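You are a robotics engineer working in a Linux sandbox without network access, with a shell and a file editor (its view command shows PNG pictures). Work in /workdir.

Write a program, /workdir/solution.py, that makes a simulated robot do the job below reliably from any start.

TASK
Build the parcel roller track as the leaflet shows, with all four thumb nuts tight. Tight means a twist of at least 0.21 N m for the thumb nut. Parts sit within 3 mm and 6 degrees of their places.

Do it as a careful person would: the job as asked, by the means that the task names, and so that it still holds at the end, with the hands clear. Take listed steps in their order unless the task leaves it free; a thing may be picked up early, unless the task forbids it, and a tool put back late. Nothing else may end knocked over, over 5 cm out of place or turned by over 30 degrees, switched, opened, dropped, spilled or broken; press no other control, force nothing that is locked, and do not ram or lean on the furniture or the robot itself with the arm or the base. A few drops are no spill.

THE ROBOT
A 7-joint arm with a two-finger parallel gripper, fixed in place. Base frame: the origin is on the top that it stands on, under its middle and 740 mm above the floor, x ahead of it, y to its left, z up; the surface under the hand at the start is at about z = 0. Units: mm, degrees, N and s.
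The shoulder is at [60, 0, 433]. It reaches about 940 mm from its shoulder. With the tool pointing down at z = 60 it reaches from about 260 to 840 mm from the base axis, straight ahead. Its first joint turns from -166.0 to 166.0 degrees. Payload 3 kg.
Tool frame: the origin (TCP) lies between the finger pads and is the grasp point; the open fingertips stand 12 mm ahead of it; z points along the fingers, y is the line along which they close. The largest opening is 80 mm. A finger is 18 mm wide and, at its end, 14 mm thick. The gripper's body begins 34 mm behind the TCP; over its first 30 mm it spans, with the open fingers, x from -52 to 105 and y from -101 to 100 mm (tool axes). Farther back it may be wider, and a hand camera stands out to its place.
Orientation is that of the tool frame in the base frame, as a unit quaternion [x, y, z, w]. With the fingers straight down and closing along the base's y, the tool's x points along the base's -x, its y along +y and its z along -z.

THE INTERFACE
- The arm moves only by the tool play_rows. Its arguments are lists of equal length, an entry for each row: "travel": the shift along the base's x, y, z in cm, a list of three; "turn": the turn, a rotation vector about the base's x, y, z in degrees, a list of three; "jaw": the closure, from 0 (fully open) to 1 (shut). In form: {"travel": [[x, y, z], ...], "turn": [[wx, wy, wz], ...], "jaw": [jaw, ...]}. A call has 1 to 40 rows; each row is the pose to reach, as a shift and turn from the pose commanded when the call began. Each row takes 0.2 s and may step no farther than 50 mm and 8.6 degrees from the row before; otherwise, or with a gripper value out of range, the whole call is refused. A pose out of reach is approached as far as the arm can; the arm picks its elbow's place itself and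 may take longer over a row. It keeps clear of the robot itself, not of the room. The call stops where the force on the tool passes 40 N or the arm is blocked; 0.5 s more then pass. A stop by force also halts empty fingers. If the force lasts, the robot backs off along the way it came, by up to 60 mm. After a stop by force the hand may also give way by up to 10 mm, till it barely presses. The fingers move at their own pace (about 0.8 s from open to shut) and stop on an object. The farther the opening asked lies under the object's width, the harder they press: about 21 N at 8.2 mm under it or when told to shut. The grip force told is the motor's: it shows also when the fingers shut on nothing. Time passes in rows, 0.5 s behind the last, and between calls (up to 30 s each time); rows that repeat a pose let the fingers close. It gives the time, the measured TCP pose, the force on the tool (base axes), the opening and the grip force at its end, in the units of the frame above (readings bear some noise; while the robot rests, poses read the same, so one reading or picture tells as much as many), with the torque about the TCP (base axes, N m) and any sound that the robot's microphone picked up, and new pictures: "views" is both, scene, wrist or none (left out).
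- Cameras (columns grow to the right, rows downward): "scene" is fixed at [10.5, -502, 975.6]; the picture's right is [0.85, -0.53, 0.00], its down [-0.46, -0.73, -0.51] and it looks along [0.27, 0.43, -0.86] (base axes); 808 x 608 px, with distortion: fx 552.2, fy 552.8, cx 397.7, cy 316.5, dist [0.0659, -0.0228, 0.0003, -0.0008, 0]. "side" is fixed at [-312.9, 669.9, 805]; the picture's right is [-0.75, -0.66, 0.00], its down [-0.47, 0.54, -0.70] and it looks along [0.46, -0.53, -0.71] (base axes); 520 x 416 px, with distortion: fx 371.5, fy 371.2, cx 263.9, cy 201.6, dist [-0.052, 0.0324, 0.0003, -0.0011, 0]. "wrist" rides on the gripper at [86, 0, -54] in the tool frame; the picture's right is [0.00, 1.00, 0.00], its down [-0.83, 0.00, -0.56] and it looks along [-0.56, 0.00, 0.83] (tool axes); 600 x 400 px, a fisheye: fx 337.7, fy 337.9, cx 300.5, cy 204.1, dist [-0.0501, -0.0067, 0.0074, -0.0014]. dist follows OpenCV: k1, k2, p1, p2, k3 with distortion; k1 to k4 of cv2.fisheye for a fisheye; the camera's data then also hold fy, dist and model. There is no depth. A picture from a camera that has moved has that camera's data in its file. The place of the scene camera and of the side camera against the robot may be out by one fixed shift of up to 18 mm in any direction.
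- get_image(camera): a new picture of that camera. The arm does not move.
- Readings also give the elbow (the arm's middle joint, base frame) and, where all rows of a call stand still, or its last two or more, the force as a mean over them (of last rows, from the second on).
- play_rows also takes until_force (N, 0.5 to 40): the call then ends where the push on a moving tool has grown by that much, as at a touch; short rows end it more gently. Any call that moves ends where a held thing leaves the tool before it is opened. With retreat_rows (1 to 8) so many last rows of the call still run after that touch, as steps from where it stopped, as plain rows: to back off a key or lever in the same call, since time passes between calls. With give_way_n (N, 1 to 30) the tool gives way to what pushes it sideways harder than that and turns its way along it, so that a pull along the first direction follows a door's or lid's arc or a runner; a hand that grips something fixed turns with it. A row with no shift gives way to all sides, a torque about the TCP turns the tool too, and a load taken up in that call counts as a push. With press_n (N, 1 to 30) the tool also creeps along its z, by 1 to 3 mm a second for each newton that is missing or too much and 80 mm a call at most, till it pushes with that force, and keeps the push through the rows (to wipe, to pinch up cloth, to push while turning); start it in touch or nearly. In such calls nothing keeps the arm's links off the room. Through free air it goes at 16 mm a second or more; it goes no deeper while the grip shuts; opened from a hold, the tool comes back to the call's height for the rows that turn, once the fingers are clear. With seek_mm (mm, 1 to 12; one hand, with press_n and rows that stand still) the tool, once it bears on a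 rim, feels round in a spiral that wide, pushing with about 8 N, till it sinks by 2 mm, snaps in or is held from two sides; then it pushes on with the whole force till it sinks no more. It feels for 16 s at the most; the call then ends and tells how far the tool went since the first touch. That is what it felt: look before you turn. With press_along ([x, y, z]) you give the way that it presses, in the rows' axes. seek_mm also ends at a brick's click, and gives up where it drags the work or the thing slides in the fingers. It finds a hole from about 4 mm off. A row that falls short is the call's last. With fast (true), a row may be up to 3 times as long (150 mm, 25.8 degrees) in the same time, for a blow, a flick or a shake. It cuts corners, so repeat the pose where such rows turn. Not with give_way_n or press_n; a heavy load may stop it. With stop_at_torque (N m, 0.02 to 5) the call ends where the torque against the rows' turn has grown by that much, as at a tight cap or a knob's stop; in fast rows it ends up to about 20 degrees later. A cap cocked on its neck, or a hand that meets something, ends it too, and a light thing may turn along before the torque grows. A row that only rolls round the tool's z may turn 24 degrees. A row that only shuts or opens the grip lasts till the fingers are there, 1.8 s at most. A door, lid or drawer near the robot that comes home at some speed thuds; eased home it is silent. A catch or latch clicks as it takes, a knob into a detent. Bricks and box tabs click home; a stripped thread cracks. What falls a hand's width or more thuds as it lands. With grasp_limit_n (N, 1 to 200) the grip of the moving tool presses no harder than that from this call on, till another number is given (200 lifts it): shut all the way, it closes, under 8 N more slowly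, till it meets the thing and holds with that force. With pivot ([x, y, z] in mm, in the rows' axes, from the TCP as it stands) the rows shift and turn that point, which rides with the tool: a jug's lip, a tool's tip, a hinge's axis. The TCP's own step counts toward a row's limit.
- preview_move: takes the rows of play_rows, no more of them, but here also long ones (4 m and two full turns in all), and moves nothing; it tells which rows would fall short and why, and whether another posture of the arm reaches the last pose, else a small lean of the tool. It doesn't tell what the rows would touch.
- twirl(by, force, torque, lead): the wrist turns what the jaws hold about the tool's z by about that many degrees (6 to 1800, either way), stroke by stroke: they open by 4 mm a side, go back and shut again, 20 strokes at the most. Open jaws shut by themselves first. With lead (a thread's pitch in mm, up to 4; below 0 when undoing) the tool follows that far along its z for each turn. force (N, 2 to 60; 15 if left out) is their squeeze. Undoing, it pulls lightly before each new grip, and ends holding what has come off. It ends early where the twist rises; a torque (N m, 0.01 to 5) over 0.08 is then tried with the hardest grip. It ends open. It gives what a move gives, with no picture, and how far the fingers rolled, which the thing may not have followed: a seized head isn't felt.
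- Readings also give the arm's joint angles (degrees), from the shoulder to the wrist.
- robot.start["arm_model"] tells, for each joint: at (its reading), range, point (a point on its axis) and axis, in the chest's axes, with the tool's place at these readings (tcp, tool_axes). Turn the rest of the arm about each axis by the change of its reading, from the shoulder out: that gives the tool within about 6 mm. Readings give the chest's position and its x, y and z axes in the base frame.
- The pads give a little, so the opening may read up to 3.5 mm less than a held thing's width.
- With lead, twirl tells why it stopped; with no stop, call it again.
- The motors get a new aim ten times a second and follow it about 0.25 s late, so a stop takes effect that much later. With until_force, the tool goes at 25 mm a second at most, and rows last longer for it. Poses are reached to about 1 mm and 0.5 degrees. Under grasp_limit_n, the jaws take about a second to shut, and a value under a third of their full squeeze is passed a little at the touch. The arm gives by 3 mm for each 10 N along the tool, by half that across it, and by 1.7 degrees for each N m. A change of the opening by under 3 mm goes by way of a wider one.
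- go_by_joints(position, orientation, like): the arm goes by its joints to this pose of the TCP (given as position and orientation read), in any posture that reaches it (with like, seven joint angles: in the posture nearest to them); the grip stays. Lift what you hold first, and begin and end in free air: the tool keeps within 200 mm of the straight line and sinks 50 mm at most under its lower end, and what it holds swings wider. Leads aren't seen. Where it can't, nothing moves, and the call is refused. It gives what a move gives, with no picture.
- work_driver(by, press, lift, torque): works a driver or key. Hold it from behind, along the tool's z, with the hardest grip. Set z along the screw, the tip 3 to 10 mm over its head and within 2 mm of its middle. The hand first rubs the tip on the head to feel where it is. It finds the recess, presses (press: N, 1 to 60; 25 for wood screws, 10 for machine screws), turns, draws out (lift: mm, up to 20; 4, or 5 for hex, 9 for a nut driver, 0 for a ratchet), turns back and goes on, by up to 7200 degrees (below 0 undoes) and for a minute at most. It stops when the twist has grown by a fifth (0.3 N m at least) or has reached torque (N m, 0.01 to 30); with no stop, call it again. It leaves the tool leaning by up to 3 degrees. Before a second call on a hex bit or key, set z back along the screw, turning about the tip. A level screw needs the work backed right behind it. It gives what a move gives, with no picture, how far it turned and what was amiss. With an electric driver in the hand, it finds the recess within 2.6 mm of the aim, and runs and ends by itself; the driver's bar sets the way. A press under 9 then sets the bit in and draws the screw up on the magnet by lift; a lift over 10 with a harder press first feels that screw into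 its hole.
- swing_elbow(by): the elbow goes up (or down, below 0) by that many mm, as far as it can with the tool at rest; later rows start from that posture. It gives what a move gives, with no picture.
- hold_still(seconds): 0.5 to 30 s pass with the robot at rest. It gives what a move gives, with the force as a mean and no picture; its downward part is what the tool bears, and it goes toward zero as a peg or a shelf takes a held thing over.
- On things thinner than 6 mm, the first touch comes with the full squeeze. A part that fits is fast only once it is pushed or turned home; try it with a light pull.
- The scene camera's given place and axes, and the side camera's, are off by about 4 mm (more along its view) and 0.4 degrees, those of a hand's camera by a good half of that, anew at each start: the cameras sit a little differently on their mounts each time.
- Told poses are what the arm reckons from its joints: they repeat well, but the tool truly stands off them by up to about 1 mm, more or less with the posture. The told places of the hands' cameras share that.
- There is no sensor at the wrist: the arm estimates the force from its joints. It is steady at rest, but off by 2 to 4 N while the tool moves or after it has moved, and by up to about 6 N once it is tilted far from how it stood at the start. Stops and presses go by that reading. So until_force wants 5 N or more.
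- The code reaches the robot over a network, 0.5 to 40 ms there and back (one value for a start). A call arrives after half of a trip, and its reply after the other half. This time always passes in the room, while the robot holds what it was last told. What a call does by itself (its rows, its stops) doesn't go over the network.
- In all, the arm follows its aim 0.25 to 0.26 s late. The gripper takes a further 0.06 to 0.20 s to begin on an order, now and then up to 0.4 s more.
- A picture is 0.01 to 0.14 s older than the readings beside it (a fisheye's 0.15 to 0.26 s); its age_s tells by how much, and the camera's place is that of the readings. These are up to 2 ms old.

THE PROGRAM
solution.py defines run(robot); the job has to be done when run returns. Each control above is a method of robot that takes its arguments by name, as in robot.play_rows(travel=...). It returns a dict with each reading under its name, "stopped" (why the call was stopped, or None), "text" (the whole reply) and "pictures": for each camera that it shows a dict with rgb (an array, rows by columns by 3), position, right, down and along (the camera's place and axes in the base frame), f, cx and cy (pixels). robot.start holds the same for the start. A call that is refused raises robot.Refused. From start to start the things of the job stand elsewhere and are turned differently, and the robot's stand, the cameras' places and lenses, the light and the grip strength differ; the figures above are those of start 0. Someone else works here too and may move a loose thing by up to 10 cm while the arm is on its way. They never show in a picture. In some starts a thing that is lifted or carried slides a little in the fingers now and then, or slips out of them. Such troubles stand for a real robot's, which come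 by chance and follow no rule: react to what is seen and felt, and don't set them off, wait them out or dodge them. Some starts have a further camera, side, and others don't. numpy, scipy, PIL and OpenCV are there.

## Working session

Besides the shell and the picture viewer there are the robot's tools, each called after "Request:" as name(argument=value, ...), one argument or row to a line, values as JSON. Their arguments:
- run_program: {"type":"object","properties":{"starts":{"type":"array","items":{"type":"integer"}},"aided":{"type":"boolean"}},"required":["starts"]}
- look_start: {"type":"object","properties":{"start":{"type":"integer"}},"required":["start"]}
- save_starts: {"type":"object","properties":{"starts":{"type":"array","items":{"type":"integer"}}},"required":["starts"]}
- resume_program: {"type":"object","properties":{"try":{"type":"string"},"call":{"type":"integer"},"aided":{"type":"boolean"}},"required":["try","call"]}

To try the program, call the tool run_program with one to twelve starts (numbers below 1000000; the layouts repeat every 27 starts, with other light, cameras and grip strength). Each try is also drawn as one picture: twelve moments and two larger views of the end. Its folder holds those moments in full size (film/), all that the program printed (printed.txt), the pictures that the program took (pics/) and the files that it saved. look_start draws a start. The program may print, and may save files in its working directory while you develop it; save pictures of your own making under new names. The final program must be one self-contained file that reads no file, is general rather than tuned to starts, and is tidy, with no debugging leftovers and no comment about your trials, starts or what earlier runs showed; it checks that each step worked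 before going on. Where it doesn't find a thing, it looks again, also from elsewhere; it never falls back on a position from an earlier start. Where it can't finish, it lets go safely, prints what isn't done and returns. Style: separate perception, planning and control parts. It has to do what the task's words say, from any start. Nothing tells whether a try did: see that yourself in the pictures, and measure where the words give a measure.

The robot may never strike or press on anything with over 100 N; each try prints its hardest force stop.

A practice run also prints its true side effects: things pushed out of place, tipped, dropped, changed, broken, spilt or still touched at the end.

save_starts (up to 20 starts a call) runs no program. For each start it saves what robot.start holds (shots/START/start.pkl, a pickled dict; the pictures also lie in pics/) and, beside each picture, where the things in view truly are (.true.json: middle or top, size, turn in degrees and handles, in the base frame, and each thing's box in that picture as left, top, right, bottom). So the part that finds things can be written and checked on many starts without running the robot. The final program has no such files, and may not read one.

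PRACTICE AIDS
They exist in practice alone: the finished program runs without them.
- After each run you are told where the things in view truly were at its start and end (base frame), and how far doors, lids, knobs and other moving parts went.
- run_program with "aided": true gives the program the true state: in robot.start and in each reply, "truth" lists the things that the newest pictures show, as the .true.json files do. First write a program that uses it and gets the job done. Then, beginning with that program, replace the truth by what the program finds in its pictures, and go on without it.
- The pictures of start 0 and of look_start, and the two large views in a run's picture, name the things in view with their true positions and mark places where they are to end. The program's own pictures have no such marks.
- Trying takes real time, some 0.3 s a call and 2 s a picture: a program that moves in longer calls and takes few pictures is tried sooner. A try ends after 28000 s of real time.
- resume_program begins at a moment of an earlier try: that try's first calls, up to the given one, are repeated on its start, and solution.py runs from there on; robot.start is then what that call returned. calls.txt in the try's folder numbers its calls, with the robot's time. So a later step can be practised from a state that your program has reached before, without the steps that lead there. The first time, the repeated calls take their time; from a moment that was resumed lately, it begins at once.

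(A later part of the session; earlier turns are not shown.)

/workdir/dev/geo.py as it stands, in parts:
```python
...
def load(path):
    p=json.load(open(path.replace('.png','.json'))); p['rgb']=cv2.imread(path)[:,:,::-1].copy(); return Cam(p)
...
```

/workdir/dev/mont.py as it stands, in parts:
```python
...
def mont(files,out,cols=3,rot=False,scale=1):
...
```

```bash
cd /workdir; cat dev/src/30_views.py dev/src/50_kinematics.py
```

```text
# ======================================================================================
# Perception: pictures, and fitting a model's edges to them
# ======================================================================================

CAMERA_MOUNT = pose((85.7, 0, -55.5), pitch=-34.24) @ pose(yaw=90)


class View:
    """One picture of the hand camera, with the pose of the tool that took it."""

    def __init__(self, picture, opening, mount=CAMERA_MOUNT):
        told = pose(picture["position"])
        axes = np.array([picture[name] for name in ("right", "down", "along")]).T
        told[:3, :3] = Rotation.from_matrix(axes).as_matrix()
        self.tool = told @ inverse(CAMERA_MOUNT)
        self.mount, self.opening = mount, opening
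        self.focal = np.array([picture["f"], picture.get("fy", picture["f"])])
        self.centre = np.array([picture["cx"], picture["cy"]])
        self.distortion = np.array(picture["dist"][:4])
        self.image = np.asarray(picture["rgb"], np.float32)[..., :3]
        self.size = np.array(self.image.shape[1::-1])
        self.cover = placed(finger_solids(opening), self.tool)

    @property
    def eye(self):
        return apply(self.tool, self.mount[:3, 3])

    def project(self, points, mount=None):
        camera = self.tool @ (self.mount if mount is None else mount)
        local = (np.asarray(points) - camera[:3, 3]) @ camera[:3, :3]
        off_axis = np.maximum(length(local[..., :2]), 1e-9)
        angle = np.minimum(np.arctan2(off_axis, local[..., 2]), 1.4)
        bent = angle * np.polyval([*self.distortion[::-1], 1.0], angle ** 2)
        return local[..., :2] * (bent / off_axis)[..., None] * self.focal + self.centre

    def shows(self, points, cover=(), border=4):
        """Which points are inside the picture and not hidden by the fingers or by cover."""
        pixels = self.project(points)
        inside = ((pixels > border) & (pixels < self.size - 1 - border)).all(axis=-1)
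        inside &= (length(pixels - self.centre) < 335) & (pixels[..., 1] < self.size[1] - 25)
        inside[inside] = ~hidden([*self.cover, *cover], self.eye, points[inside])
        return inside

    def colours(self, pixels):
        grid = np.asarray(pixels, np.float32).reshape(len(pixels), -1, 2)
        found = cv2.remap(self.image, grid, None, cv2.INTER_LINEAR,
                          borderMode=cv2.BORDER_REPLICATE)
        return found.reshape(*np.shape(pixels)[:-1], 3)


class Trace:
    """Sample points on a model's visible edges in one view, and the contrast across them."""

    STEP = 0.5

    def __init__(self, view, model, where, reach, cover=()):
        self.view, self.reach = view, reach
        eye = apply(inverse(where), view.eye)
        points, directions = model.edges(eye)
        seen = view.shows(apply(where, points), cover)
        self.points = points[seen]
        self.pixels = view.project(apply(where, self.points))
        ahead = view.project(apply(where, self.points + 0.1 * directions[seen]))
        self.tangents = unit(ahead - self.pixels)
        self.normals = self.tangents[:, ::-1] * (-1, 1)
        self.offsets = np.arange(-reach, reach + 0.01, self.STEP)
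        self.contrast, self.strength = self.measure(model.tint)

    def measure(self, tint):
        if not len(self.points):
            return np.zeros((2, 0, len(self.offsets)))
        across = np.arange(-self.reach - 2, self.reach + 2.01, self.STEP)
        line = self.pixels[:, None] + across[:, None] * self.normals[:, None]
        colours = np.mean([self.view.colours(line + slide * self.tangents[:, None])
                           for slide in (-1.2, 0, 1.2)], axis=0)
        contrast = length(colours[:, 6:-2] - colours[:, 2:-6])
        relative = contrast / (length(colours[:, 4:-4]) + 40)
        strength = relative / (relative + 0.12)
        if tint is not None:
            share = tint(colours)
            strength *= 0.15 + 0.85 * np.maximum(share[:, 8:], share[:, :-8])
        return contrast, strength

    def shift(self, where, mount=None):
        """How far across their edges the points move in the picture at another pose."""
        moved = self.view.project(apply(where, self.points), mount) - self.pixels
        return (moved * self.normals).sum(axis=-1)

    def nearest_edges(self):
        """For each point, the offset of the most likely edge in the picture, and its weight."""
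        left, middle, right = self.contrast[:, :-2], self.contrast[:, 1:-1], self.contrast[:, 2:]
        merit = np.where((middle >= left) & (middle > right), self.strength[:, 1:-1], 0)
        nearness = np.exp(-(self.offsets[1:-1] / self.reach) ** 2)
        pick = np.arange(len(merit)), (merit * nearness).argmax(axis=1)
        curve = np.minimum(left[pick] - 2 * middle[pick] + right[pick], -1e-6)
        fine = np.clip(0.5 * (left[pick] - right[pick]) / curve, -0.5, 0.5)
        return self.offsets[1:-1][pick[1]] + fine * self.STEP, merit[pick]


@dataclass
class Fit:
    where: np.ndarray
    support: float
    spread: np.ndarray
    mount: np.ndarray = None


def slopes(trace, where, mount_too=False):
    """The points' shifts per mm and degree of the model's pose (and the camera's mount)."""
    steps = 0.05 * np.eye(6)
    columns = [trace.shift(where @ twist(step)) for step in steps]
    if mount_too:
        columns += [trace.shift(where, trace.view.mount @ twist(step)) for step in steps]
    return np.stack(columns, axis=1) / 0.05


def robust_step(rows, offsets, weights, prior, drift, scale):
    """A least-squares step that discounts stray edges and is held back by a prior."""
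    stiffness = np.diag(1 / np.maximum(prior, 1e-4) ** 2)
    step = np.zeros(len(prior))
    for width in np.array([3, 2, 1.4, 1, 1]) * scale:
        trust = weights / (1 + ((offsets - rows @ step) / width) ** 2) ** 2
        normal = rows.T @ (rows * trust[:, None]) + stiffness
        step = np.linalg.solve(normal, rows.T @ (trust * offsets) - stiffness @ drift)
    return step, np.sqrt(np.diag(np.linalg.inv(normal)))


def edge_support(traces):
    """The mean strength of the edges that lie where the model has them."""
    found = [trace.nearest_edges() for trace in traces if len(trace.points)]
    if not found:
        return 0.0
    offsets, weights = (np.concatenate(column) for column in zip(*found))
    return float(np.mean(weights * np.exp(-(offsets / 1.3) ** 2)))


def scan(model, where, views, extent, cover=()):
    """The best pose on a grid of shifts and turns; extent gives the range of each of the six."""
    probe = [Trace(view, model, where, 1, cover) for view in views]
    rows = [slopes(trace, where) for trace in probe]
    if not sum(map(len, rows)):
        return where
    pixel_range = np.sqrt(np.mean(np.vstack(rows) ** 2, axis=0)) * extent
    counts = np.clip(np.ceil(pixel_range / 1.5), 0, 9).astype(int)
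    grid = np.array(list(itertools.product(
        *[np.linspace(-size, size, 2 * count + 1) if count else [0.0]
          for size, count in zip(extent, counts)])), np.float32)
    blur = max(1.0, (pixel_range / np.maximum(counts, 1)).max() / 2) / Trace.STEP
    merit = np.zeros(len(grid))
    for view, row in zip(views, rows):
        if len(row):
            reach = int(min(60, (np.abs(row) @ extent).max() + 2))
            trace = Trace(view, model, where, reach, cover)
            strength = ndimage.gaussian_filter1d(trace.strength, blur, axis=1)
            for index in range(0, len(row), 1 + len(row) // 200):
                merit += np.interp(grid @ row[index], trace.offsets, strength[index])
    return where @ twist(grid[merit.argmax()])


def fit(model, where, views, prior, cover=(), reaches=(6, 4, 3, 2, 2)):
    """Moves the model onto the pictures' edges; prior tells how unsure each of the six is."""
    prior, drift = np.array(prior, float), np.zeros(6)
    spread = prior
    for reach in reaches:
        traces = [Trace(view, model, where, reach, cover) for view in views]
        traces = [trace for trace in traces if len(trace.points)]
        if not traces:
            return Fit(where, 0.0, prior)
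        rows = np.vstack([slopes(trace, where) for trace in traces])
        offsets, weights = (np.concatenate(column)
                            for column in zip(*[trace.nearest_edges() for trace in traces]))
        step, spread = robust_step(rows, offsets, weights, prior, drift, reach / 2.5)
        where, drift = where @ twist(step), drift + step
    return Fit(where, edge_support([Trace(view, model, where, 2, cover) for view in views]), spread)


# ======================================================================================
# Planning: the arm's postures and paths
# ======================================================================================

SHOULDER = np.array([60.0, 0.0, 433.0])
LINKS = ((0, 0, 0), (0, 0, -90), (0, 316, 90), (82.5, 0, 90), (-82.5, 384, -90), (0, 0, 90),
         (88, 0, 90))
JOINT_SIGN = np.array([1, 1, 1, -1, 1, -1, 1])
JOINT_ZERO = np.array([0, 0, 0, 0, 0, 180, 0])
JOINT_RANGE = np.array([[-164, 164], [-99, 99], [-164, 164], [6, 174], [-164, 164], [-33, 179],
                        [-209, 119]])
WRIST_TO_TOOL = pose((0, 0, 207), yaw=180)


def sphere_row(start, end, radius, count):
    return np.c_[np.linspace(start, end, count), np.full(count, radius)]


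LINK_SPHERES = (
    (2, sphere_row((0, 0, -200), (0, 0, -70), 64, 3)),
    (3, sphere_row((0, 0, -55), (0, 0, 55), 64, 3)),
    (4, sphere_row((0, 0, -300), (0, 0, -220), 62, 2)),
    (4, sphere_row((0, 65, -170), (0, 85, -60), 38, 3)),
    (4, sphere_row((0, 75, 0), (0, 0, 0), 55, 2)),
    (6, sphere_row((0, 0, -35), (0, 0, 70), 50, 4)),
    (6, sphere_row((20, 35, 84), (45, 45, 84), 28, 2)),
)
HAND_SPHERES = np.vstack([
    sphere_row((0, -82, -53), (0, 82, -53), 22, 9),
    sphere_row((0, -76, -78), (0, 76, -78), 30, 5),
    [(90, 0, -60, 22), (60, 0, -80, 14), (-40, 0, -56, 18), (-40, 0, -76, 18)],
])
OWN_BASE = [
    Box.spanning((-200, 152), (-130, 178), (0, 102)),
    Rod.upright(78, (100, 300), SHOULDER[:2]),
    Rod.upright(66, (300, 433), SHOULDER[:2]),
    Box.spanning((-95, 60), (-95, 95), (100, 225)),
    Rod.upright(45, (100, 1500), (-155, 130)),
]


def link_frames(joints):
    """The frames of the seven links and the tool, for postures along the first axis."""
    angles = np.radians(np.atleast_2d(joints) * JOINT_SIGN + JOINT_ZERO)
    frame, frames = pose(SHOULDER), []
    for (offset, rise, tilt), angle in zip(LINKS, angles.T):
        turn = np.tile(pose((0, 0, rise)), (len(angle), 1, 1))
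        turn[:, 0, 0] = turn[:, 1, 1] = np.cos(angle)
        turn[:, 1, 0], turn[:, 0, 1] = np.sin(angle), -np.sin(angle)
        frame = frame @ pose((offset, 0, 0), roll=tilt) @ turn
        frames.append(frame)
    return frames + [frame @ WRIST_TO_TOOL]


def postures(tool, margin=3.0):
    """The joint angles that reach a tool pose, sampled along the arm's free self-motion."""
    def dot(first, second):
        return (first * second).sum(axis=-1)

    last = tool @ inverse(WRIST_TO_TOOL)
    q7 = np.radians(np.arange(JOINT_RANGE[6, 0], JOINT_RANGE[6, 1], 1.5))
    q7, branch = np.tile(q7, 2), np.repeat([-1, 1], len(q7))
    x6 = np.outer(np.cos(q7), last[:3, 0]) - np.outer(np.sin(q7), last[:3, 1])
    y6 = np.tile(-last[:3, 2], (len(q7), 1))
    z6 = np.cross(x6, y6)
    reach = last[:3, 3] - LINKS[6][0] * x6 - SHOULDER
    upper, fore, offset = LINKS[2][1], LINKS[4][1], LINKS[3][0]
    bones = np.hypot([upper, fore], offset)
    with np.errstate(invalid="ignore"):
        bend = np.arccos((dot(reach, reach) - bones @ bones) / (2 * bones.prod()))
        q4 = -bend - np.arctan2(offset, [upper, fore]).sum()
        along = fore - offset * np.sin(q4) + upper * np.cos(q4)
        q6 = (np.arctan2(dot(reach, x6), dot(reach, y6))
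              + branch * np.arccos(along / np.hypot(dot(reach, x6), dot(reach, y6))))
        z5 = np.sin(q6)[:, None] * x6 + np.cos(q6)[:, None] * y6
        x5 = np.cos(q6)[:, None] * x6 - np.sin(q6)[:, None] * y6
        x4 = -unit(reach - along[:, None] * z5)
        z4 = np.cross(x4, z5)
        q5 = np.arctan2(-dot(x5, z4), dot(x5, x4))
        z3 = np.sin(q4)[:, None] * x4 + np.cos(q4)[:, None] * z5
        x3 = np.cos(q4)[:, None] * x4 - np.sin(q4)[:, None] * z5
        found = []
        for side in (1, -1):
            q1 = np.arctan2(side * z3[:, 1], side * z3[:, 0])
            z2 = np.c_[-np.sin(q1), np.cos(q1), np.zeros(len(q1))]
            q3 = np.arctan2(dot(x3, z2), dot(x3, np.cross(z2, z3)))
            found.append(np.c_[q1, side * np.arccos(z3[:, 2]), q3, q4, q5, q6, q7])
        joints = (np.degrees(np.vstack(found)) - JOINT_ZERO) * JOINT_SIGN
        middle = JOINT_RANGE.mean(axis=1)
        joints = middle + wrapped(joints - middle)
        return joints[limit_room(joints) >= margin]


def limit_room(joints):
    """How far the postures are from their nearest joint limit."""
    return np.minimum(joints - JOINT_RANGE[:, 0], JOINT_RANGE[:, 1] - joints).min(axis=-1)


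def carried(frames, spheres):
    return np.einsum("nij,sj->nsi", frames[:, :3, :3], spheres[:, :3]) + frames[:, None, :3, 3]


def arm_spheres(frames, hand=HAND_SPHERES):
    """Centres and radii of spheres that cover the arm from the upper arm to the hand."""
    groups = LINK_SPHERES + ((7, hand),)
    return (np.concatenate([carried(frames[link], spheres) for link, spheres in groups], axis=1),
            np.concatenate([spheres[:, 3] for _, spheres in groups]))


def own_gap(frames, hand=HAND_SPHERES):
    """How far the wrist and the hand stay from the robot's base, shoulder and upper arm."""
    centres, radii = arm_spheres(frames, hand)
    trunk = np.vstack([sphere_row((0, 0, -60), (0, 0, 60), 64, 3), [(0, -110, 0, 62)]])
    outer, outer_radii = centres[:, 11:], radii[11:]
    between = length(outer[:, :, None] - carried(frames[1], trunk)[:, None])
    return np.minimum((between - outer_radii[:, None] - trunk[:, 3]).min(axis=(1, 2)),
                      gap(OWN_BASE, outer, outer_radii))
```

```bash
cd /workdir; cat dev/lib.py dev/util.py dev/dims.py dev/geo.py dev/mont.py dev/mini.py; cat solution.py
```

```text
import glob as _g
exec(compile(''.join(open(f).read() for f in sorted(_g.glob('/workdir/dev/src/*.py'))),'/workdir/dev/all.py','exec'))
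open('/workdir/dev/all.py','w').write(''.join(open(f).read() for f in sorted(_g.glob('/workdir/dev/src/*.py'))))
np.set_printoptions(precision=2,suppress=True,linewidth=160)
from lib import *
import json,glob,pickle
def pic(path):
    p=json.load(open(path.replace('.png','.json'))); p['rgb']=cv2.imread(path)[:,:,::-1].copy(); return p
def save(n,im): cv2.imwrite('/workdir/v/'+n+'.png',np.ascontiguousarray(np.clip(im,0,255).astype(np.uint8)[:,:,::-1]))
def overlay(view,items,scale=2,cover=()):
    im=cv2.resize(np.clip(view.image,0,255).astype(np.uint8),None,fx=scale,fy=scale,interpolation=cv2.INTER_CUBIC)
    for model,where in items:
        t=Trace(view,model,where,2,cover)
        if not len(t.points): continue
        o,w=t.nearest_edges()
        for u,a,b in zip(t.pixels,o,w):
            cv2.circle(im,tuple((((u+0.5)*scale-0.5)*8).astype(int)),8,(0,255,0) if abs(a)<1 and b>0.25 else (255,0,0),-1,cv2.LINE_AA,3)
    return im
def grid(ims,cols):
    ims=list(ims)
    while len(ims)%cols: ims.append(ims[0]*0)
    return np.vstack([np.hstack(ims[i:i+cols]) for i in range(0,len(ims),cols)])
def label(im,t):
    im=np.ascontiguousarray(np.clip(im,0,255).astype(np.uint8)); cv2.putText(im,str(t),(5,18),0,0.55,(255,0,255),2); return im
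def ortho(v,frame,xr,yr,res):
    X,Y=np.meshgrid(np.arange(*xr,res),np.arange(*yr,res)); P=apply(frame,np.stack([X,Y,0*X],-1)); return v.colours(v.project(P))
from util import *
def fit_dims(mk,d,views,W,names,prior,vprior=(2,2,2,.2,.2,.3),reaches=(6,5,4,3,3,2,2,2)):
    d=np.array(d,float); Ws=[W.copy() for v in views] if isinstance(W,np.ndarray) else list(W); n=len(d)
    drift=np.zeros(n+6*len(views))
    for reach in reaches:
        m=mk(d); ms=[mk(d+1e-3*e) for e in np.eye(n)]; R=[];O=[];Wt=[]
        from scipy.spatial import cKDTree
        for k,(v,w) in enumerate(zip(views,Ws)):
            t=Trace(v,m,w,reach); eye=apply(inverse(w),v.eye)
            r=np.zeros((len(t.points),n+6*len(views)))
            for j,m2 in enumerate(ms):
                p2=m2.edges(eye)[0]; dist,idx=cKDTree(p2).query(t.points)
                r[:,j]=np.where(dist<0.02,((v.project(apply(w,p2[idx]))-t.pixels)*t.normals).sum(-1)/1e-3,0)
            r[:,n+6*k:n+6*k+6]=slopes(t,w); o,wt=t.nearest_edges(); R.append(r);O.append(o);Wt.append(wt)
        st,sp=robust_step(np.vstack(R),np.concatenate(O),np.concatenate(Wt),np.r_[prior,np.tile(vprior,len(views))],drift,reach/2.5)
        drift+=st; d+=st[:n]; Ws=[w@twist(st[n+6*k:n+6*k+6]) for k,w in enumerate(Ws)]
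    print(' '.join(f'{a}={b:.2f}({c:.2f})' for a,b,c in zip(names.split(),d,sp)))
    return d,Ws
import numpy as np, cv2, json, pickle
class Cam:
    def __init__(s,p):
        s.pos=np.array(p['position'],float)
        R=np.array([p['right'],p['down'],p['along']],float).T
        u,_,vt=np.linalg.svd(R); s.R=u@vt
        s.K=np.array([[p['f'],0,p['cx']],[0,p.get('fy',p['f']),p['cy']],[0,0,1.]])
        s.dist=np.array(p.get('dist',[0,0,0,0,0]),float); s.fish=p.get('model')=='fisheye'
        s.rgb=p.get('rgb')
    def proj(s,P):
        P=np.asarray(P,float); q=(P.reshape(-1,3)-s.pos)@s.R
        if s.fish:
            r=np.hypot(q[:,0],q[:,1]); t=np.arctan2(r,q[:,2]); k=s.dist; t2=t*t
            td=t*(1+t2*(k[0]+t2*(k[1]+t2*(k[2]+t2*k[3])))); f=td/np.maximum(r,1e-9)
            x=q[:,0]*f; y=q[:,1]*f
        else:
            a=q[:,0]/q[:,2]; b=q[:,1]/q[:,2]; r2=a*a+b*b; k=s.dist
            d=1+r2*(k[0]+r2*(k[1]+r2*k[4]))
            x=a*d+2*k[2]*a*b+k[3]*(r2+2*a*a); y=b*d+k[2]*(r2+2*b*b)+2*k[3]*a*b
        return np.stack([x*s.K[0,0]+s.K[0,2],y*s.K[1,1]+s.K[1,2]],-1).reshape(P.shape[:-1]+(2,))
    def ray(s,uv):
        uv=np.asarray(uv,float); p=uv.reshape(-1,1,2)
        n=(cv2.fisheye.undistortPoints(p,s.K,s.dist) if s.fish else cv2.undistortPoints(p,s.K,s.dist)).reshape(-1,2)
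        d=np.c_[n,np.ones(len(n))]@s.R.T
        return (d/np.linalg.norm(d,axis=1,keepdims=True)).reshape(uv.shape[:-1]+(3,))
    def hit(s,uv,z):
        d=s.ray(uv); return s.pos+d*((z-s.pos[2])/d[...,2])[...,None]
def tri(obs):
    A=np.zeros((3,3));b=np.zeros(3)
    for c,uv in obs:
        d=c.ray(uv);M=np.eye(3)-np.outer(d,d);A+=M;b+=M@c.pos
    P=np.linalg.solve(A,b); return P,[float(np.linalg.norm(c.proj(P)-uv)) for c,uv in obs]
def shot(i,c='scene'):
    return Cam(pickle.load(open(f'/workdir/shots/{i}/start.pkl','rb'))['pictures'][c])
def load(path):
    p=json.load(open(path.replace('.png','.json'))); p['rgb']=cv2.imread(path)[:,:,::-1].copy(); return Cam(p)
def ortho(c,x0,x1,y0,y1,z,res=1.0):
    X,Y=np.meshgrid(np.arange(x1,x0,-res),np.arange(y1,y0,-res),indexing='ij')
    uv=c.proj(np.stack([X,Y,np.full(X.shape,float(z))],-1)).astype(np.float32)
    return cv2.remap(c.rgb,uv[...,0],uv[...,1],cv2.INTER_CUBIC)
def save(n,im): cv2.imwrite('/workdir/v/'+n+'.png',np.ascontiguousarray(im[:,:,::-1]))
import sys,cv2,numpy as np,glob
def mont(files,out,cols=3,rot=False,scale=1):
    ims=[]
    for f in files:
        im=cv2.imread(f)
        if rot: im=im[::-1,::-1].copy()
        if scale!=1: im=cv2.resize(im,None,fx=scale,fy=scale,interpolation=cv2.INTER_CUBIC if scale>1 else cv2.INTER_AREA)
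        cv2.putText(im,f.split('/')[-1][:-4],(5,18),0,0.5,(0,255,255),1); ims.append(im)
    while len(ims)%cols: ims.append(ims[0]*0)
    cv2.imwrite('/workdir/v/'+out+'.png',np.vstack([np.hstack(ims[i:i+cols]) for i in range(0,len(ims),cols)]))
import numpy as np
from scipy.spatial.transform import Rotation as Rot
DOWN=Rot.from_quat([0,1,0,0])
CAM=np.array([86.,0,-54]); ALONG=np.array([-0.5624,0,0.8268])
def ori(yaw=0,pitch=0):
    return Rot.from_euler('z',yaw,degrees=True)*Rot.from_euler('y',pitch,degrees=True)*DOWN
class Arm:
    def __init__(s,robot):
        s.r=robot; s.last=robot.start; s.jaw=0
    @property
    def p(s): return np.array(s.last['position'])
    @property
    def R(s): return Rot.from_quat(s.last['orientation'])
    def go(s,p,R=None,jaw=None,step=40,hold=0,show=True,**kw):
        if jaw is not None: s.jaw=jaw
        d=np.array(p,float)-s.p
        w=(R*s.R.inv()).as_rotvec(degrees=True) if R is not None else np.zeros(3)
        n=int(max(1,np.ceil(np.linalg.norm(d)/step),np.ceil(np.linalg.norm(w)/8)))
        t=list(np.arange(1,n+1)/n)+[1]*hold
        s.last=s.r.play_rows(travel=[(d*k/10).tolist() for k in t],turn=[(w*k).tolist() for k in t],jaw=[s.jaw]*len(t),**kw)
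        if show: print('go',np.round(p,1),'->',s.last['position'],s.last['orientation'],s.last['stopped'],s.last['ft_force'],s.last['finger_gap'],s.last['joint angles'],s.last['time_s'])
        return s.last
    def look(s,target,dist,yaw=0,pitch=0):
        R=ori(yaw,pitch); p=np.array(target)-R.apply(ALONG)*dist-R.apply(CAM)
        s.go(p,R,hold=2,views='wrist')
"""Builds the parcel roller track: rollers, end stop, keeper bars, spacers, guide rails, nuts.

The file has five parts: geometry, the parts' models, perception, planning and control.
Lengths are in mm, angles in degrees, and poses are 4 x 4 matrices in the robot's base frame.
"""
import itertools
from dataclasses import dataclass, field

import cv2
import numpy as np
from scipy import ndimage
from scipy.spatial.transform import Rotation


class Trouble(Exception):
    """A step did not work out; the message says why."""


# ======================================================================================
# Geometry
# ======================================================================================

def pose(at=(0, 0, 0), yaw=0.0, pitch=0.0, roll=0.0):
    matrix = np.eye(4)
    matrix[:3, :3] = Rotation.from_euler("ZYX", [yaw, pitch, roll], degrees=True).as_matrix()
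    matrix[:3, 3] = at
    return matrix


def twist(vector):
    """The pose of a shift (first three numbers) and a rotation vector (last three)."""
    matrix = np.eye(4)
    matrix[:3, :3] = cv2.Rodrigues(np.radians(np.asarray(vector[3:], float)))[0]
    matrix[:3, 3] = vector[:3]
    return matrix


def rotation_vector(matrix):
    return Rotation.from_matrix(matrix[:3, :3]).as_rotvec(degrees=True)


def inverse(matrix):
    return np.linalg.inv(matrix)


def apply(matrix, points):
    return np.asarray(points, float) @ matrix[:3, :3].T + matrix[:3, 3]


def shifted(matrix, by):
    moved = matrix.copy()
    moved[:3, 3] += by
    return moved


def raised(matrix, height):
    return shifted(matrix, (0, 0, height))


def heading(vector):
    return float(np.degrees(np.arctan2(vector[1], vector[0])))


def wrapped(angle, period=360.0):
    return (angle + period / 2) % period - period / 2


def length(vectors):
    return np.linalg.norm(vectors, axis=-1)


def unit(vectors):
    return vectors / np.maximum(length(vectors), 1e-9)[..., None]


def apart(first, second):
    """The horizontal distance of two poses."""
    return float(length(first[:2, 3] - second[:2, 3]))


def line_samples(start, end, step):
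    """Points along a straight edge, and the edge's direction at each of them."""
    count = max(1, int(length(end - start) / step))
    share = (np.arange(count)[:, None] + 0.5) / count
    return start + share * (end - start), np.tile(unit(end - start), (count, 1))


def slab_span(start, direction, half):
    """The stretch of the rays start + t * direction that lies within +-half."""
    direction = np.where(np.abs(direction) < 1e-9, 1e-9, direction)
    first, second = (-half - start) / direction, (half - start) / direction
    return np.minimum(first, second), np.maximum(first, second)


class Solid:
    """A convex body; subclasses describe it in its own axes."""

    def __init__(self, frame, half):
        self.frame, self.half = frame, np.asarray(half, float)
        self.to_local = inverse(frame)

    def moved(self, matrix):
        return type(self)(matrix @ self.frame, self.half)

    def grown(self, by):
        return type(self)(self.frame, self.half + by)

    def distance(self, points):
        excess = self.excess(apply(self.to_local, points))
        return length(np.maximum(excess, 0)) + np.minimum(excess.max(axis=-1), 0)

    def hides(self, eye, points):
        """Which of the points lie behind the body as seen from the eye."""
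        start = apply(self.to_local, eye)
        direction = apply(self.to_local, points) - start
        enter, leave = self.span(start, direction)
        return np.minimum(leave, 1.0) - np.maximum(enter, 0.0) > 0.3 / length(direction)

    def edges(self, eye, step):
        """Points and directions on the edges that face the eye."""
        pieces = self.local_edges(apply(self.to_local, eye), step)
        if not pieces:
            return np.zeros((0, 3)), np.zeros((0, 3))
        points, directions = (np.vstack(column) for column in zip(*pieces))
        return apply(self.frame, points), directions @ self.frame[:3, :3].T


class Box(Solid):
    @classmethod
    def spanning(cls, x, y, z):
        limits = np.array([x, y, z], float)
        return cls(pose(limits.mean(axis=1)), np.ptp(limits, axis=1) / 2)

    def excess(self, points):
        return np.abs(points) - self.half

    def span(self, start, direction):
        enter, leave = slab_span(start, direction, self.half)
        return enter.max(axis=-1), leave.min(axis=-1)

    def local_edges(self, eye, step):
        pieces = []
        for axis, signs in itertools.product(range(3), itertools.product((-1, 1), repeat=2)):
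            across = [other for other in range(3) if other != axis]
            if (eye[across] * signs > self.half[across]).any():
                start, end = -self.half, self.half.copy()
                start[across] = end[across] = self.half[across] * signs
                pieces.append(line_samples(start, end, step))
        return pieces


class Rod(Solid):
    """A cylinder along its z; half holds the radius twice, then half the length."""

    @classmethod
    def upright(cls, radius, z, at=(0, 0)):
        return cls(pose((*at, np.mean(z))), (radius, radius, np.ptp(z) / 2))

    @classmethod
    def along_x(cls, radius, x):
        return cls(pose((np.mean(x), 0, 0), pitch=90), (radius, radius, np.ptp(x) / 2))

    def excess(self, points):
        return np.stack([length(points[..., :2]) - self.half[0],
                         np.abs(points[..., 2]) - self.half[2]], axis=-1)

    def span(self, start, direction):
        square = np.maximum((direction[..., :2] ** 2).sum(axis=-1), 1e-9)
        middle = -(direction[..., :2] @ start[:2]) / square
        spread = middle ** 2 - (start[:2] @ start[:2] - self.half[0] ** 2) / square
        spread = np.sqrt(np.maximum(spread, 0))
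        enter, leave = slab_span(start[2], direction[..., 2], self.half[2])
        return np.maximum(enter, middle - spread), np.minimum(leave, middle + spread)

    def rim(self, side, step):
        count = max(12, int(2 * np.pi * self.half[0] / step))
        angle = np.arange(count) * 2 * np.pi / count
        cos, sin = np.cos(angle), np.sin(angle)
        return (np.c_[cos, sin, np.full(count, side)] * self.half,
                np.c_[-sin, cos, np.zeros(count)])

    def local_edges(self, eye, step):
        radius, pieces = self.half[0], []
        for side in (-1, 1):
            points, directions = self.rim(side, step)
            seen = (eye[2] * side > self.half[2]) | (points[:, :2] @ eye[:2] > radius ** 2)
            pieces.append((points[seen], directions[seen]))
            if length(eye[:2]) > 1.5 * radius:
                angle = np.arctan2(eye[1], eye[0]) + side * np.arccos(radius / length(eye[:2]))
                foot = np.array([np.cos(angle), np.sin(angle), -1]) * self.half
                pieces.append(line_samples(foot, foot * (1, 1, -1), step))
        return pieces


class Bore(Rod):
    """A through hole: it shows its near rim and neither hides nor blocks anything."""

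    def distance(self, points):
        return np.full(np.shape(points)[:-1], np.inf)

    def hides(self, eye, points):
        return np.zeros(len(points), bool)

    def local_edges(self, eye, step):
        return [self.rim(np.sign(eye[2]), step)] if abs(eye[2]) > self.half[2] else []


def placed(solids, matrix):
    return [solid.moved(matrix) for solid in solids]


def hidden(solids, eye, points):
    mask = np.zeros(len(points), bool)
    for solid in solids:
        mask |= solid.hides(eye, points)
    return mask


def gap(solids, centres, radii):
    """The least distance of spheres (last but one axis) from the solids."""
    least = np.full(np.shape(centres)[:-2], np.inf)
    for solid in solids:
        least = np.minimum(least, (solid.distance(centres) - radii).min(axis=-1))
    return least


# ======================================================================================
# Planning: the arm's postures and paths
# ======================================================================================

SHOULDER = np.array([60.0, 0.0, 433.0])
LINKS = ((0, 0, 0), (0, 0, -90), (0, 316, 90), (82.5, 0, 90), (-82.5, 384, -90), (0, 0, 90),
         (88, 0, 90))
JOINT_SIGN = np.array([1, 1, 1, -1, 1, -1, 1])
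JOINT_ZERO = np.array([0, 0, 0, 0, 0, 180, 0])
JOINT_RANGE = np.array([[-164, 164], [-99, 99], [-164, 164], [6, 174], [-164, 164], [-33, 179],
                        [-209, 119]])
WRIST_TO_TOOL = pose((0, 0, 207), yaw=180)


def sphere_row(start, end, radius, count):
    return np.c_[np.linspace(start, end, count), np.full(count, radius)]


LINK_SPHERES = (
    (2, sphere_row((0, 0, -200), (0, 0, -70), 64, 3)),
    (3, sphere_row((0, 0, -55), (0, 0, 55), 64, 3)),
    (4, sphere_row((0, 0, -300), (0, 0, -220), 62, 2)),
    (4, sphere_row((0, 65, -170), (0, 85, -60), 38, 3)),
    (4, sphere_row((0, 75, 0), (0, 0, 0), 55, 2)),
    (6, sphere_row((0, 0, -35), (0, 0, 70), 50, 4)),
    (6, sphere_row((20, 35, 84), (45, 45, 84), 28, 2)),
)
HAND_SPHERES = np.vstack([
    sphere_row((0, -82, -53), (0, 82, -53), 22, 9),
    sphere_row((0, -76, -78), (0, 76, -78), 30, 5),
    [(90, 0, -60, 22), (60, 0, -80, 14), (-40, 0, -56, 18), (-40, 0, -76, 18)],
])
OWN_BASE = [
    Box.spanning((-200, 152), (-130, 178), (0, 102)),
    Rod.upright(78, (100, 300), SHOULDER[:2]),
    Rod.upright(66, (300, 433), SHOULDER[:2]),
    Box.spanning((-95, 60), (-95, 95), (100, 225)),
    Rod.upright(45, (100, 1500), (-155, 130)),
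]


def link_frames(joints):
    """The frames of the seven links and the tool, for postures along the first axis."""
    angles = np.radians(np.atleast_2d(joints) * JOINT_SIGN + JOINT_ZERO)
    frame, frames = pose(SHOULDER), []
    for (offset, rise, tilt), angle in zip(LINKS, angles.T):
        turn = np.tile(pose((0, 0, rise)), (len(angle), 1, 1))
        turn[:, 0, 0] = turn[:, 1, 1] = np.cos(angle)
        turn[:, 1, 0], turn[:, 0, 1] = np.sin(angle), -np.sin(angle)
        frame = frame @ pose((offset, 0, 0), roll=tilt) @ turn
        frames.append(frame)
    return frames + [frame @ WRIST_TO_TOOL]


def postures(tool, margin=3.0):
    """The joint angles that reach a tool pose, sampled along the arm's free self-motion."""
    def dot(first, second):
        return (first * second).sum(axis=-1)

    last = tool @ inverse(WRIST_TO_TOOL)
    q7 = np.radians(np.arange(JOINT_RANGE[6, 0], JOINT_RANGE[6, 1], 1.5))
    q7, branch = np.tile(q7, 2), np.repeat([-1, 1], len(q7))
    x6 = np.outer(np.cos(q7), last[:3, 0]) - np.outer(np.sin(q7), last[:3, 1])
    y6 = np.tile(-last[:3, 2], (len(q7), 1))
    z6 = np.cross(x6, y6)
    reach = last[:3, 3] - LINKS[6][0] * x6 - SHOULDER
    upper, fore, offset = LINKS[2][1], LINKS[4][1], LINKS[3][0]
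    bones = np.hypot([upper, fore], offset)
    with np.errstate(invalid="ignore"):
        bend = np.arccos((dot(reach, reach) - bones @ bones) / (2 * bones.prod()))
        q4 = -bend - np.arctan2(offset, [upper, fore]).sum()
        along = fore - offset * np.sin(q4) + upper * np.cos(q4)
        q6 = (np.arctan2(dot(reach, x6), dot(reach, y6))
              + branch * np.arccos(along / np.hypot(dot(reach, x6), dot(reach, y6))))
        z5 = np.sin(q6)[:, None] * x6 + np.cos(q6)[:, None] * y6
        x5 = np.cos(q6)[:, None] * x6 - np.sin(q6)[:, None] * y6
        x4 = -unit(reach - along[:, None] * z5)
        z4 = np.cross(x4, z5)
        q5 = np.arctan2(-dot(x5, z4), dot(x5, x4))
        z3 = np.sin(q4)[:, None] * x4 + np.cos(q4)[:, None] * z5
        x3 = np.cos(q4)[:, None] * x4 - np.sin(q4)[:, None] * z5
        found = []
        for side in (1, -1):
            q1 = np.arctan2(side * z3[:, 1], side * z3[:, 0])
            z2 = np.c_[-np.sin(q1), np.cos(q1), np.zeros(len(q1))]
            q3 = np.arctan2(dot(x3, z2), dot(x3, np.cross(z2, z3)))
            found.append(np.c_[q1, side * np.arccos(z3[:, 2]), q3, q4, q5, q6, q7])
        joints = (np.degrees(np.vstack(found)) - JOINT_ZERO) * JOINT_SIGN
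        middle = JOINT_RANGE.mean(axis=1)
        joints = middle + wrapped(joints - middle)
        return joints[limit_room(joints) >= margin]


def limit_room(joints):
    """How far the postures are from their nearest joint limit."""
    return np.minimum(joints - JOINT_RANGE[:, 0], JOINT_RANGE[:, 1] - joints).min(axis=-1)


def carried(frames, spheres):
    return np.einsum("nij,sj->nsi", frames[:, :3, :3], spheres[:, :3]) + frames[:, None, :3, 3]


def arm_spheres(frames, hand=HAND_SPHERES):
    """Centres and radii of spheres that cover the arm from the upper arm to the hand."""
    groups = LINK_SPHERES + ((7, hand),)
    return (np.concatenate([carried(frames[link], spheres) for link, spheres in groups], axis=1),
            np.concatenate([spheres[:, 3] for _, spheres in groups]))


def own_gap(frames, hand=HAND_SPHERES):
    """How far the wrist and the hand stay from the robot's base, shoulder and upper arm."""
    centres, radii = arm_spheres(frames, hand)
    trunk = np.vstack([sphere_row((0, 0, -60), (0, 0, 60), 64, 3), [(0, -110, 0, 62)]])
    outer, outer_radii = centres[:, 11:], radii[11:]
    between = length(outer[:, :, None] - carried(frames[1], trunk)[:, None])
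    return np.minimum((between - outer_radii[:, None] - trunk[:, 3]).min(axis=(1, 2)),
                      gap(OWN_BASE, outer, outer_radii))


DOWN=pose(pitch=180)
def run(robot):
    import time
    t0=time.time()
    j=robot.start['joint angles']; az0=heading(np.array(robot.start['position'])-SHOULDER)
    order=[-90,-45,0,45,90]
    if az0>0: order=order[::-1]
    r=robot.start
    p=np.array(r['position']); tgt=SHOULDER+unit((p-SHOULDER)*(1,1,0))*380; tgt[2]=330
    d=tgt-p; n=int(length(d)/40)+1
    robot.play_rows(travel=[(d*(k+1)/n/10).tolist() for k in range(n)],turn=[[0,0,0]]*n,jaw=[0]*n)
    for az in order:
        T=pose(SHOULDER*(1,1,0),az)@pose((380,0,330),0,15)@DOWN
        J=postures(T); like=J[np.argmin(np.abs(J[:,2])+np.abs(J[:,1]))]
        r=robot.go_by_joints(position=T[:3,3].tolist(),orientation=Rotation.from_matrix(T[:3,:3]).as_quat().tolist(),like=like.tolist())
        if az==0: print(np.round(like,1),r['joint angles'],np.round(np.array(r['position'])-T[:3,3],1),r['time_s'],round(time.time()-t0,1))
        g=robot.get_image(camera='wrist')
    print(g.keys(), g['time_s'] if 'time_s' in g else None)
```

View /workdir/start0/pics/000_scene.png

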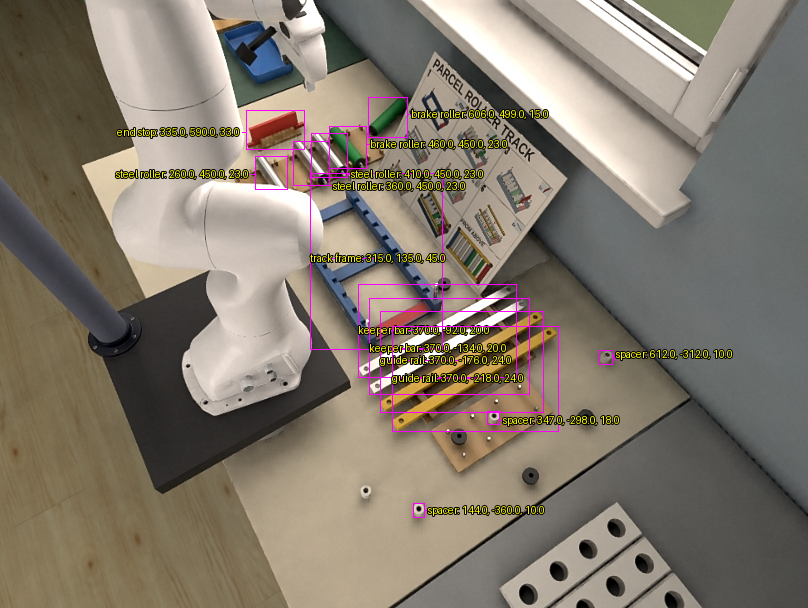

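```bash
cd /workdir; ls runs/*/pics | head -120; ls v | head -80; cat dev/cal.py; python3 -c "
import json
d=json.load(open('shots/0/pics/'+[f for f in __import__('os').listdir('shots/0/pics') if 'scene.true' in f][0]))
print(json.dumps(d)[:3000])"
```

```text
runs/003_start0/pics:
000_scene.json
000_scene.png
000_side.json
000_side.png
000_wrist.json
000_wrist.png
002_wrist.json
002_wrist.png
003_wrist.json
003_wrist.png
005_wrist.json
005_wrist.png
006_wrist.json
006_wrist.png
007_wrist.json
007_wrist.png
009_wrist.json
009_wrist.png
010_wrist.json
010_wrist.png
011_wrist.json
011_wrist.png
012_wrist.json
012_wrist.png
015_wrist.json
015_wrist.png
016_wrist.json
016_wrist.png
018_wrist.json
018_wrist.png
020_wrist.json
020_wrist.png
022_wrist.json
022_wrist.png
026_wrist.json
026_wrist.png
027_wrist.json
027_wrist.png

runs/004_start0/pics:
000_scene.json
000_scene.png
000_side.json
000_side.png
000_wrist.json
000_wrist.png
002_wrist.json
002_wrist.png
003_wrist.json
003_wrist.png
005_wrist.json
005_wrist.png
006_wrist.json
006_wrist.png
007_wrist.json
007_wrist.png
010_wrist.json
010_wrist.png
011_wrist.json
011_wrist.png
012_wrist.json
012_wrist.png
016_wrist.json
016_wrist.png
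017_wrist.json
017_wrist.png
019_wrist.json
019_wrist.png
021_wrist.json
021_wrist.png
023_wrist.json
023_wrist.png
028_wrist.json
028_wrist.png
029_wrist.json
029_wrist.png
031_scene.json
031_scene.png
031_wrist.json
031_wrist.png
032_scene.json
032_scene.png
032_wrist.json
032_wrist.png
034_wrist.json
034_wrist.png
035_wrist.json
035_wrist.png

runs/005_start1/pics:
000_scene.json
000_scene.png
000_side.json
000_side.png
000_wrist.json
000_wrist.png
003_wrist.json
003_wrist.png
006_wrist.json
006_wrist.png
008_wrist.json
008_wrist.png
010_wrist.json
010_wrist.png
013_wrist.json
013_wrist.png

runs/005_start13/pics:
000_scene.json
000_scene.png
000_side.json
000_side.png
000_wrist.json
000_wrist.png
003_wrist.json
003_wrist.png
006_wrist.json
006_wrist.png
008_wrist.json
a.png
b.png
sc0.png
sc1.png
sc2.png
wr0.png
wr1.png
wr2.png
from dims import *
W,M=pickle.load(open('cal0.pkl','rb')); M[2,3]=-53.5
def fing(gap):
    def mk(d):
        xa,xb,yi,yp,yo,zt,zb=d; L=[]
        for s in (-1,1):
            g=gap/2
            L+=[((xa,s*(g+yp),zb),(xa,s*(g+yp),zt)),((xa,s*(g+yo),zb),(xa,s*(g+yo),zt)),((xa,s*(g+2),zt),(xa,s*(g+yo),zt)),((xa,s*(g+2),zb),(xa,s*(g+yp),zb))]
            L+=[((xa-2,s*(g+yp),zb),(xb+2,s*(g+yp),zb)),((xb,s*(g+2),zb),(xb,s*(g+yp-3),zb))]
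        return Model('f',[],None,0.53,L)
    return mk
class Bare(View):
    def __init__(s,*a): super().__init__(*a); s.cover=[]
    def shows(s,p,cover=(),border=4): return np.ones(len(p),bool)
ims=[]
for n,gap in (('034',80),('032',32),('031',0)):
    v=Bare(pic(f'../runs/004_start0/pics/{n}_wrist.png'),gap,M)
    Y,Z=np.meshgrid(np.arange(-5,25,0.06),np.arange(16,-22,-0.06))
    for s in (-1,1):
        im=v.colours(v.project(apply(v.tool,np.stack([np.full(Y.shape,9.),s*(Y+gap/2),Z],-1))))
        im=np.clip(im*1.2,0,255)
        for y in range(-5,25,5): im[::6,int((y+5)/0.06)]=(255,0,0) if y==0 else (0,200,255)
        for z in range(15,-22,-5): im[int((16-z)/0.06),::6]=(255,0,0) if z==0 else (0,200,255)
        ims.append(im)
save('a',grid(ims,3))
{"time_s": 0.0, "things": [{"name": "track frame", "centre": [315.0, 135.0, 45.0], "size": [370.0, 176.0, 90.0], "yaw": -90.0, "tilt": 0, "foot_top_z": [0.0, 90.0], "box": [310, 173, 442, 349]}, {"name": "steel roller", "centre": [93.0, 267.0, 15.0], "size": [30.0, 156.0, 30.0], "yaw": 166.0, "tilt": 0, "foot_top_z": [0.0, 30.0]}, {"name": "steel roller", "centre": [260.0, 450.0, 23.0], "size": [30.0, 156.0, 30.0], "yaw": 0.0, "tilt": 0, "foot_top_z": [8.0, 38.0], "box": [255, 156, 287, 189]}, {"name": "steel roller", "centre": [65.0, 454.0, 15.0], "size": [30.0, 156.0, 30.0], "yaw": -20.0, "tilt": 0, "foot_top_z": [0.0, 30.0]}, {"name": "steel roller", "centre": [360.0, 450.0, 23.0], "size": [30.0, 156.0, 30.0], "yaw": 0.0, "tilt": 0, "foot_top_z": [8.0, 38.0], "box": [293, 141, 329, 185]}, {"name": "brake roller", "centre": [460.0, 450.0, 23.0], "size": [30.0, 156.0, 30.0], "yaw": 0.0, "tilt": 0, "foot_top_z": [8.0, 38.0], "box": [329, 126, 366, 168]}, {"name": "steel roller", "centre": [410.0, 450.0, 23.0], "size": [30.0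, 156.0, 30.0], "yaw": 0.0, "tilt": 0, "foot_top_z": [8.0, 38.0], "box": [311, 133, 347, 177]}, {"name": "brake roller", "centre": [606.0, 499.0, 15.0], "size": [30.0, 156.0, 30.0], "yaw": 113.0, "tilt": 0, "foot_top_z": [0.0, 30.0], "box": [368, 97, 407, 137]}, {"name": "end stop", "centre": [335.0, 590.0, 33.0], "size": [8.0, 156.0, 50.0], "yaw": -90.0, "tilt": 0, "foot_top_z": [8.0, 58.0], "box": [246, 110, 304, 149]}, {"name": "keeper bar", "centre": [370.0, -92.0, 20.0], "size": [370.0, 19.0, 4.0], "yaw": 0.0, "tilt": 0, "foot_top_z": [18.0, 22.0], "box": [358, 284, 516, 377]}, {"name": "guide rail", "centre": [370.0, -176.0, 24.0], "size": [370.0, 19.0, 12.0], "yaw": 0.0, "tilt": 0, "foot_top_z": [18.0, 30.0], "box": [380, 311, 543, 412]}, {"name": "keeper bar", "centre": [370.0, -134.0, 20.0], "size": [370.0, 19.0, 4.0], "yaw": 0.0, "tilt": 0, "foot_top_z": [18.0, 22.0], "box": [369, 298, 529, 394]}, {"name": "guide rail", "centre": [370.0, -218.0, 24.0], "size": [370.0, 19.0, 12.0], "yaw": 0.0, "tilt": 0, "foot_top_z": [18.0, 30.0], "box": [392, 326, 558, 431]}, {"name": "spacer", "centre": [612.0, -312.0, 10.0], "size": [18.0, 18.0, 20.0], "yaw": 106.0, "tilt": 0, "foot_top_z": [0.0, 20.0], "box": [599, 350, 612, 364]}, {"name": "spacer", "centre": [144.0, -360.0, 10.0], "size": [18.0, 18.0, 20.0], "yaw": -75.0, "tilt": 0, "foot_top_z": [0.0, 20.0], "box": [413, 503, 424, 517]}, {"name": "spacer", "centre": [347.0, -298.0, 18.0], "size": [18.0, 18.0, 20.0], "yaw": 135.0, "tilt": 0, "foot_top_z": [8.0, 28.0], "box": [487, 411, 499, 424]}]}
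```

```bash
cd /workdir/dev; python3 -c "
from mont import *
f=sorted(glob.glob('../runs/005_start1/pics/*_wrist.png'))
mont(f,'a',3,rot=False)
f=sorted(glob.glob('../runs/004_start0/pics/*_wrist.png'))[1:13]
mont(f,'b',3,rot=False)
"
```

```text
(no output)
```

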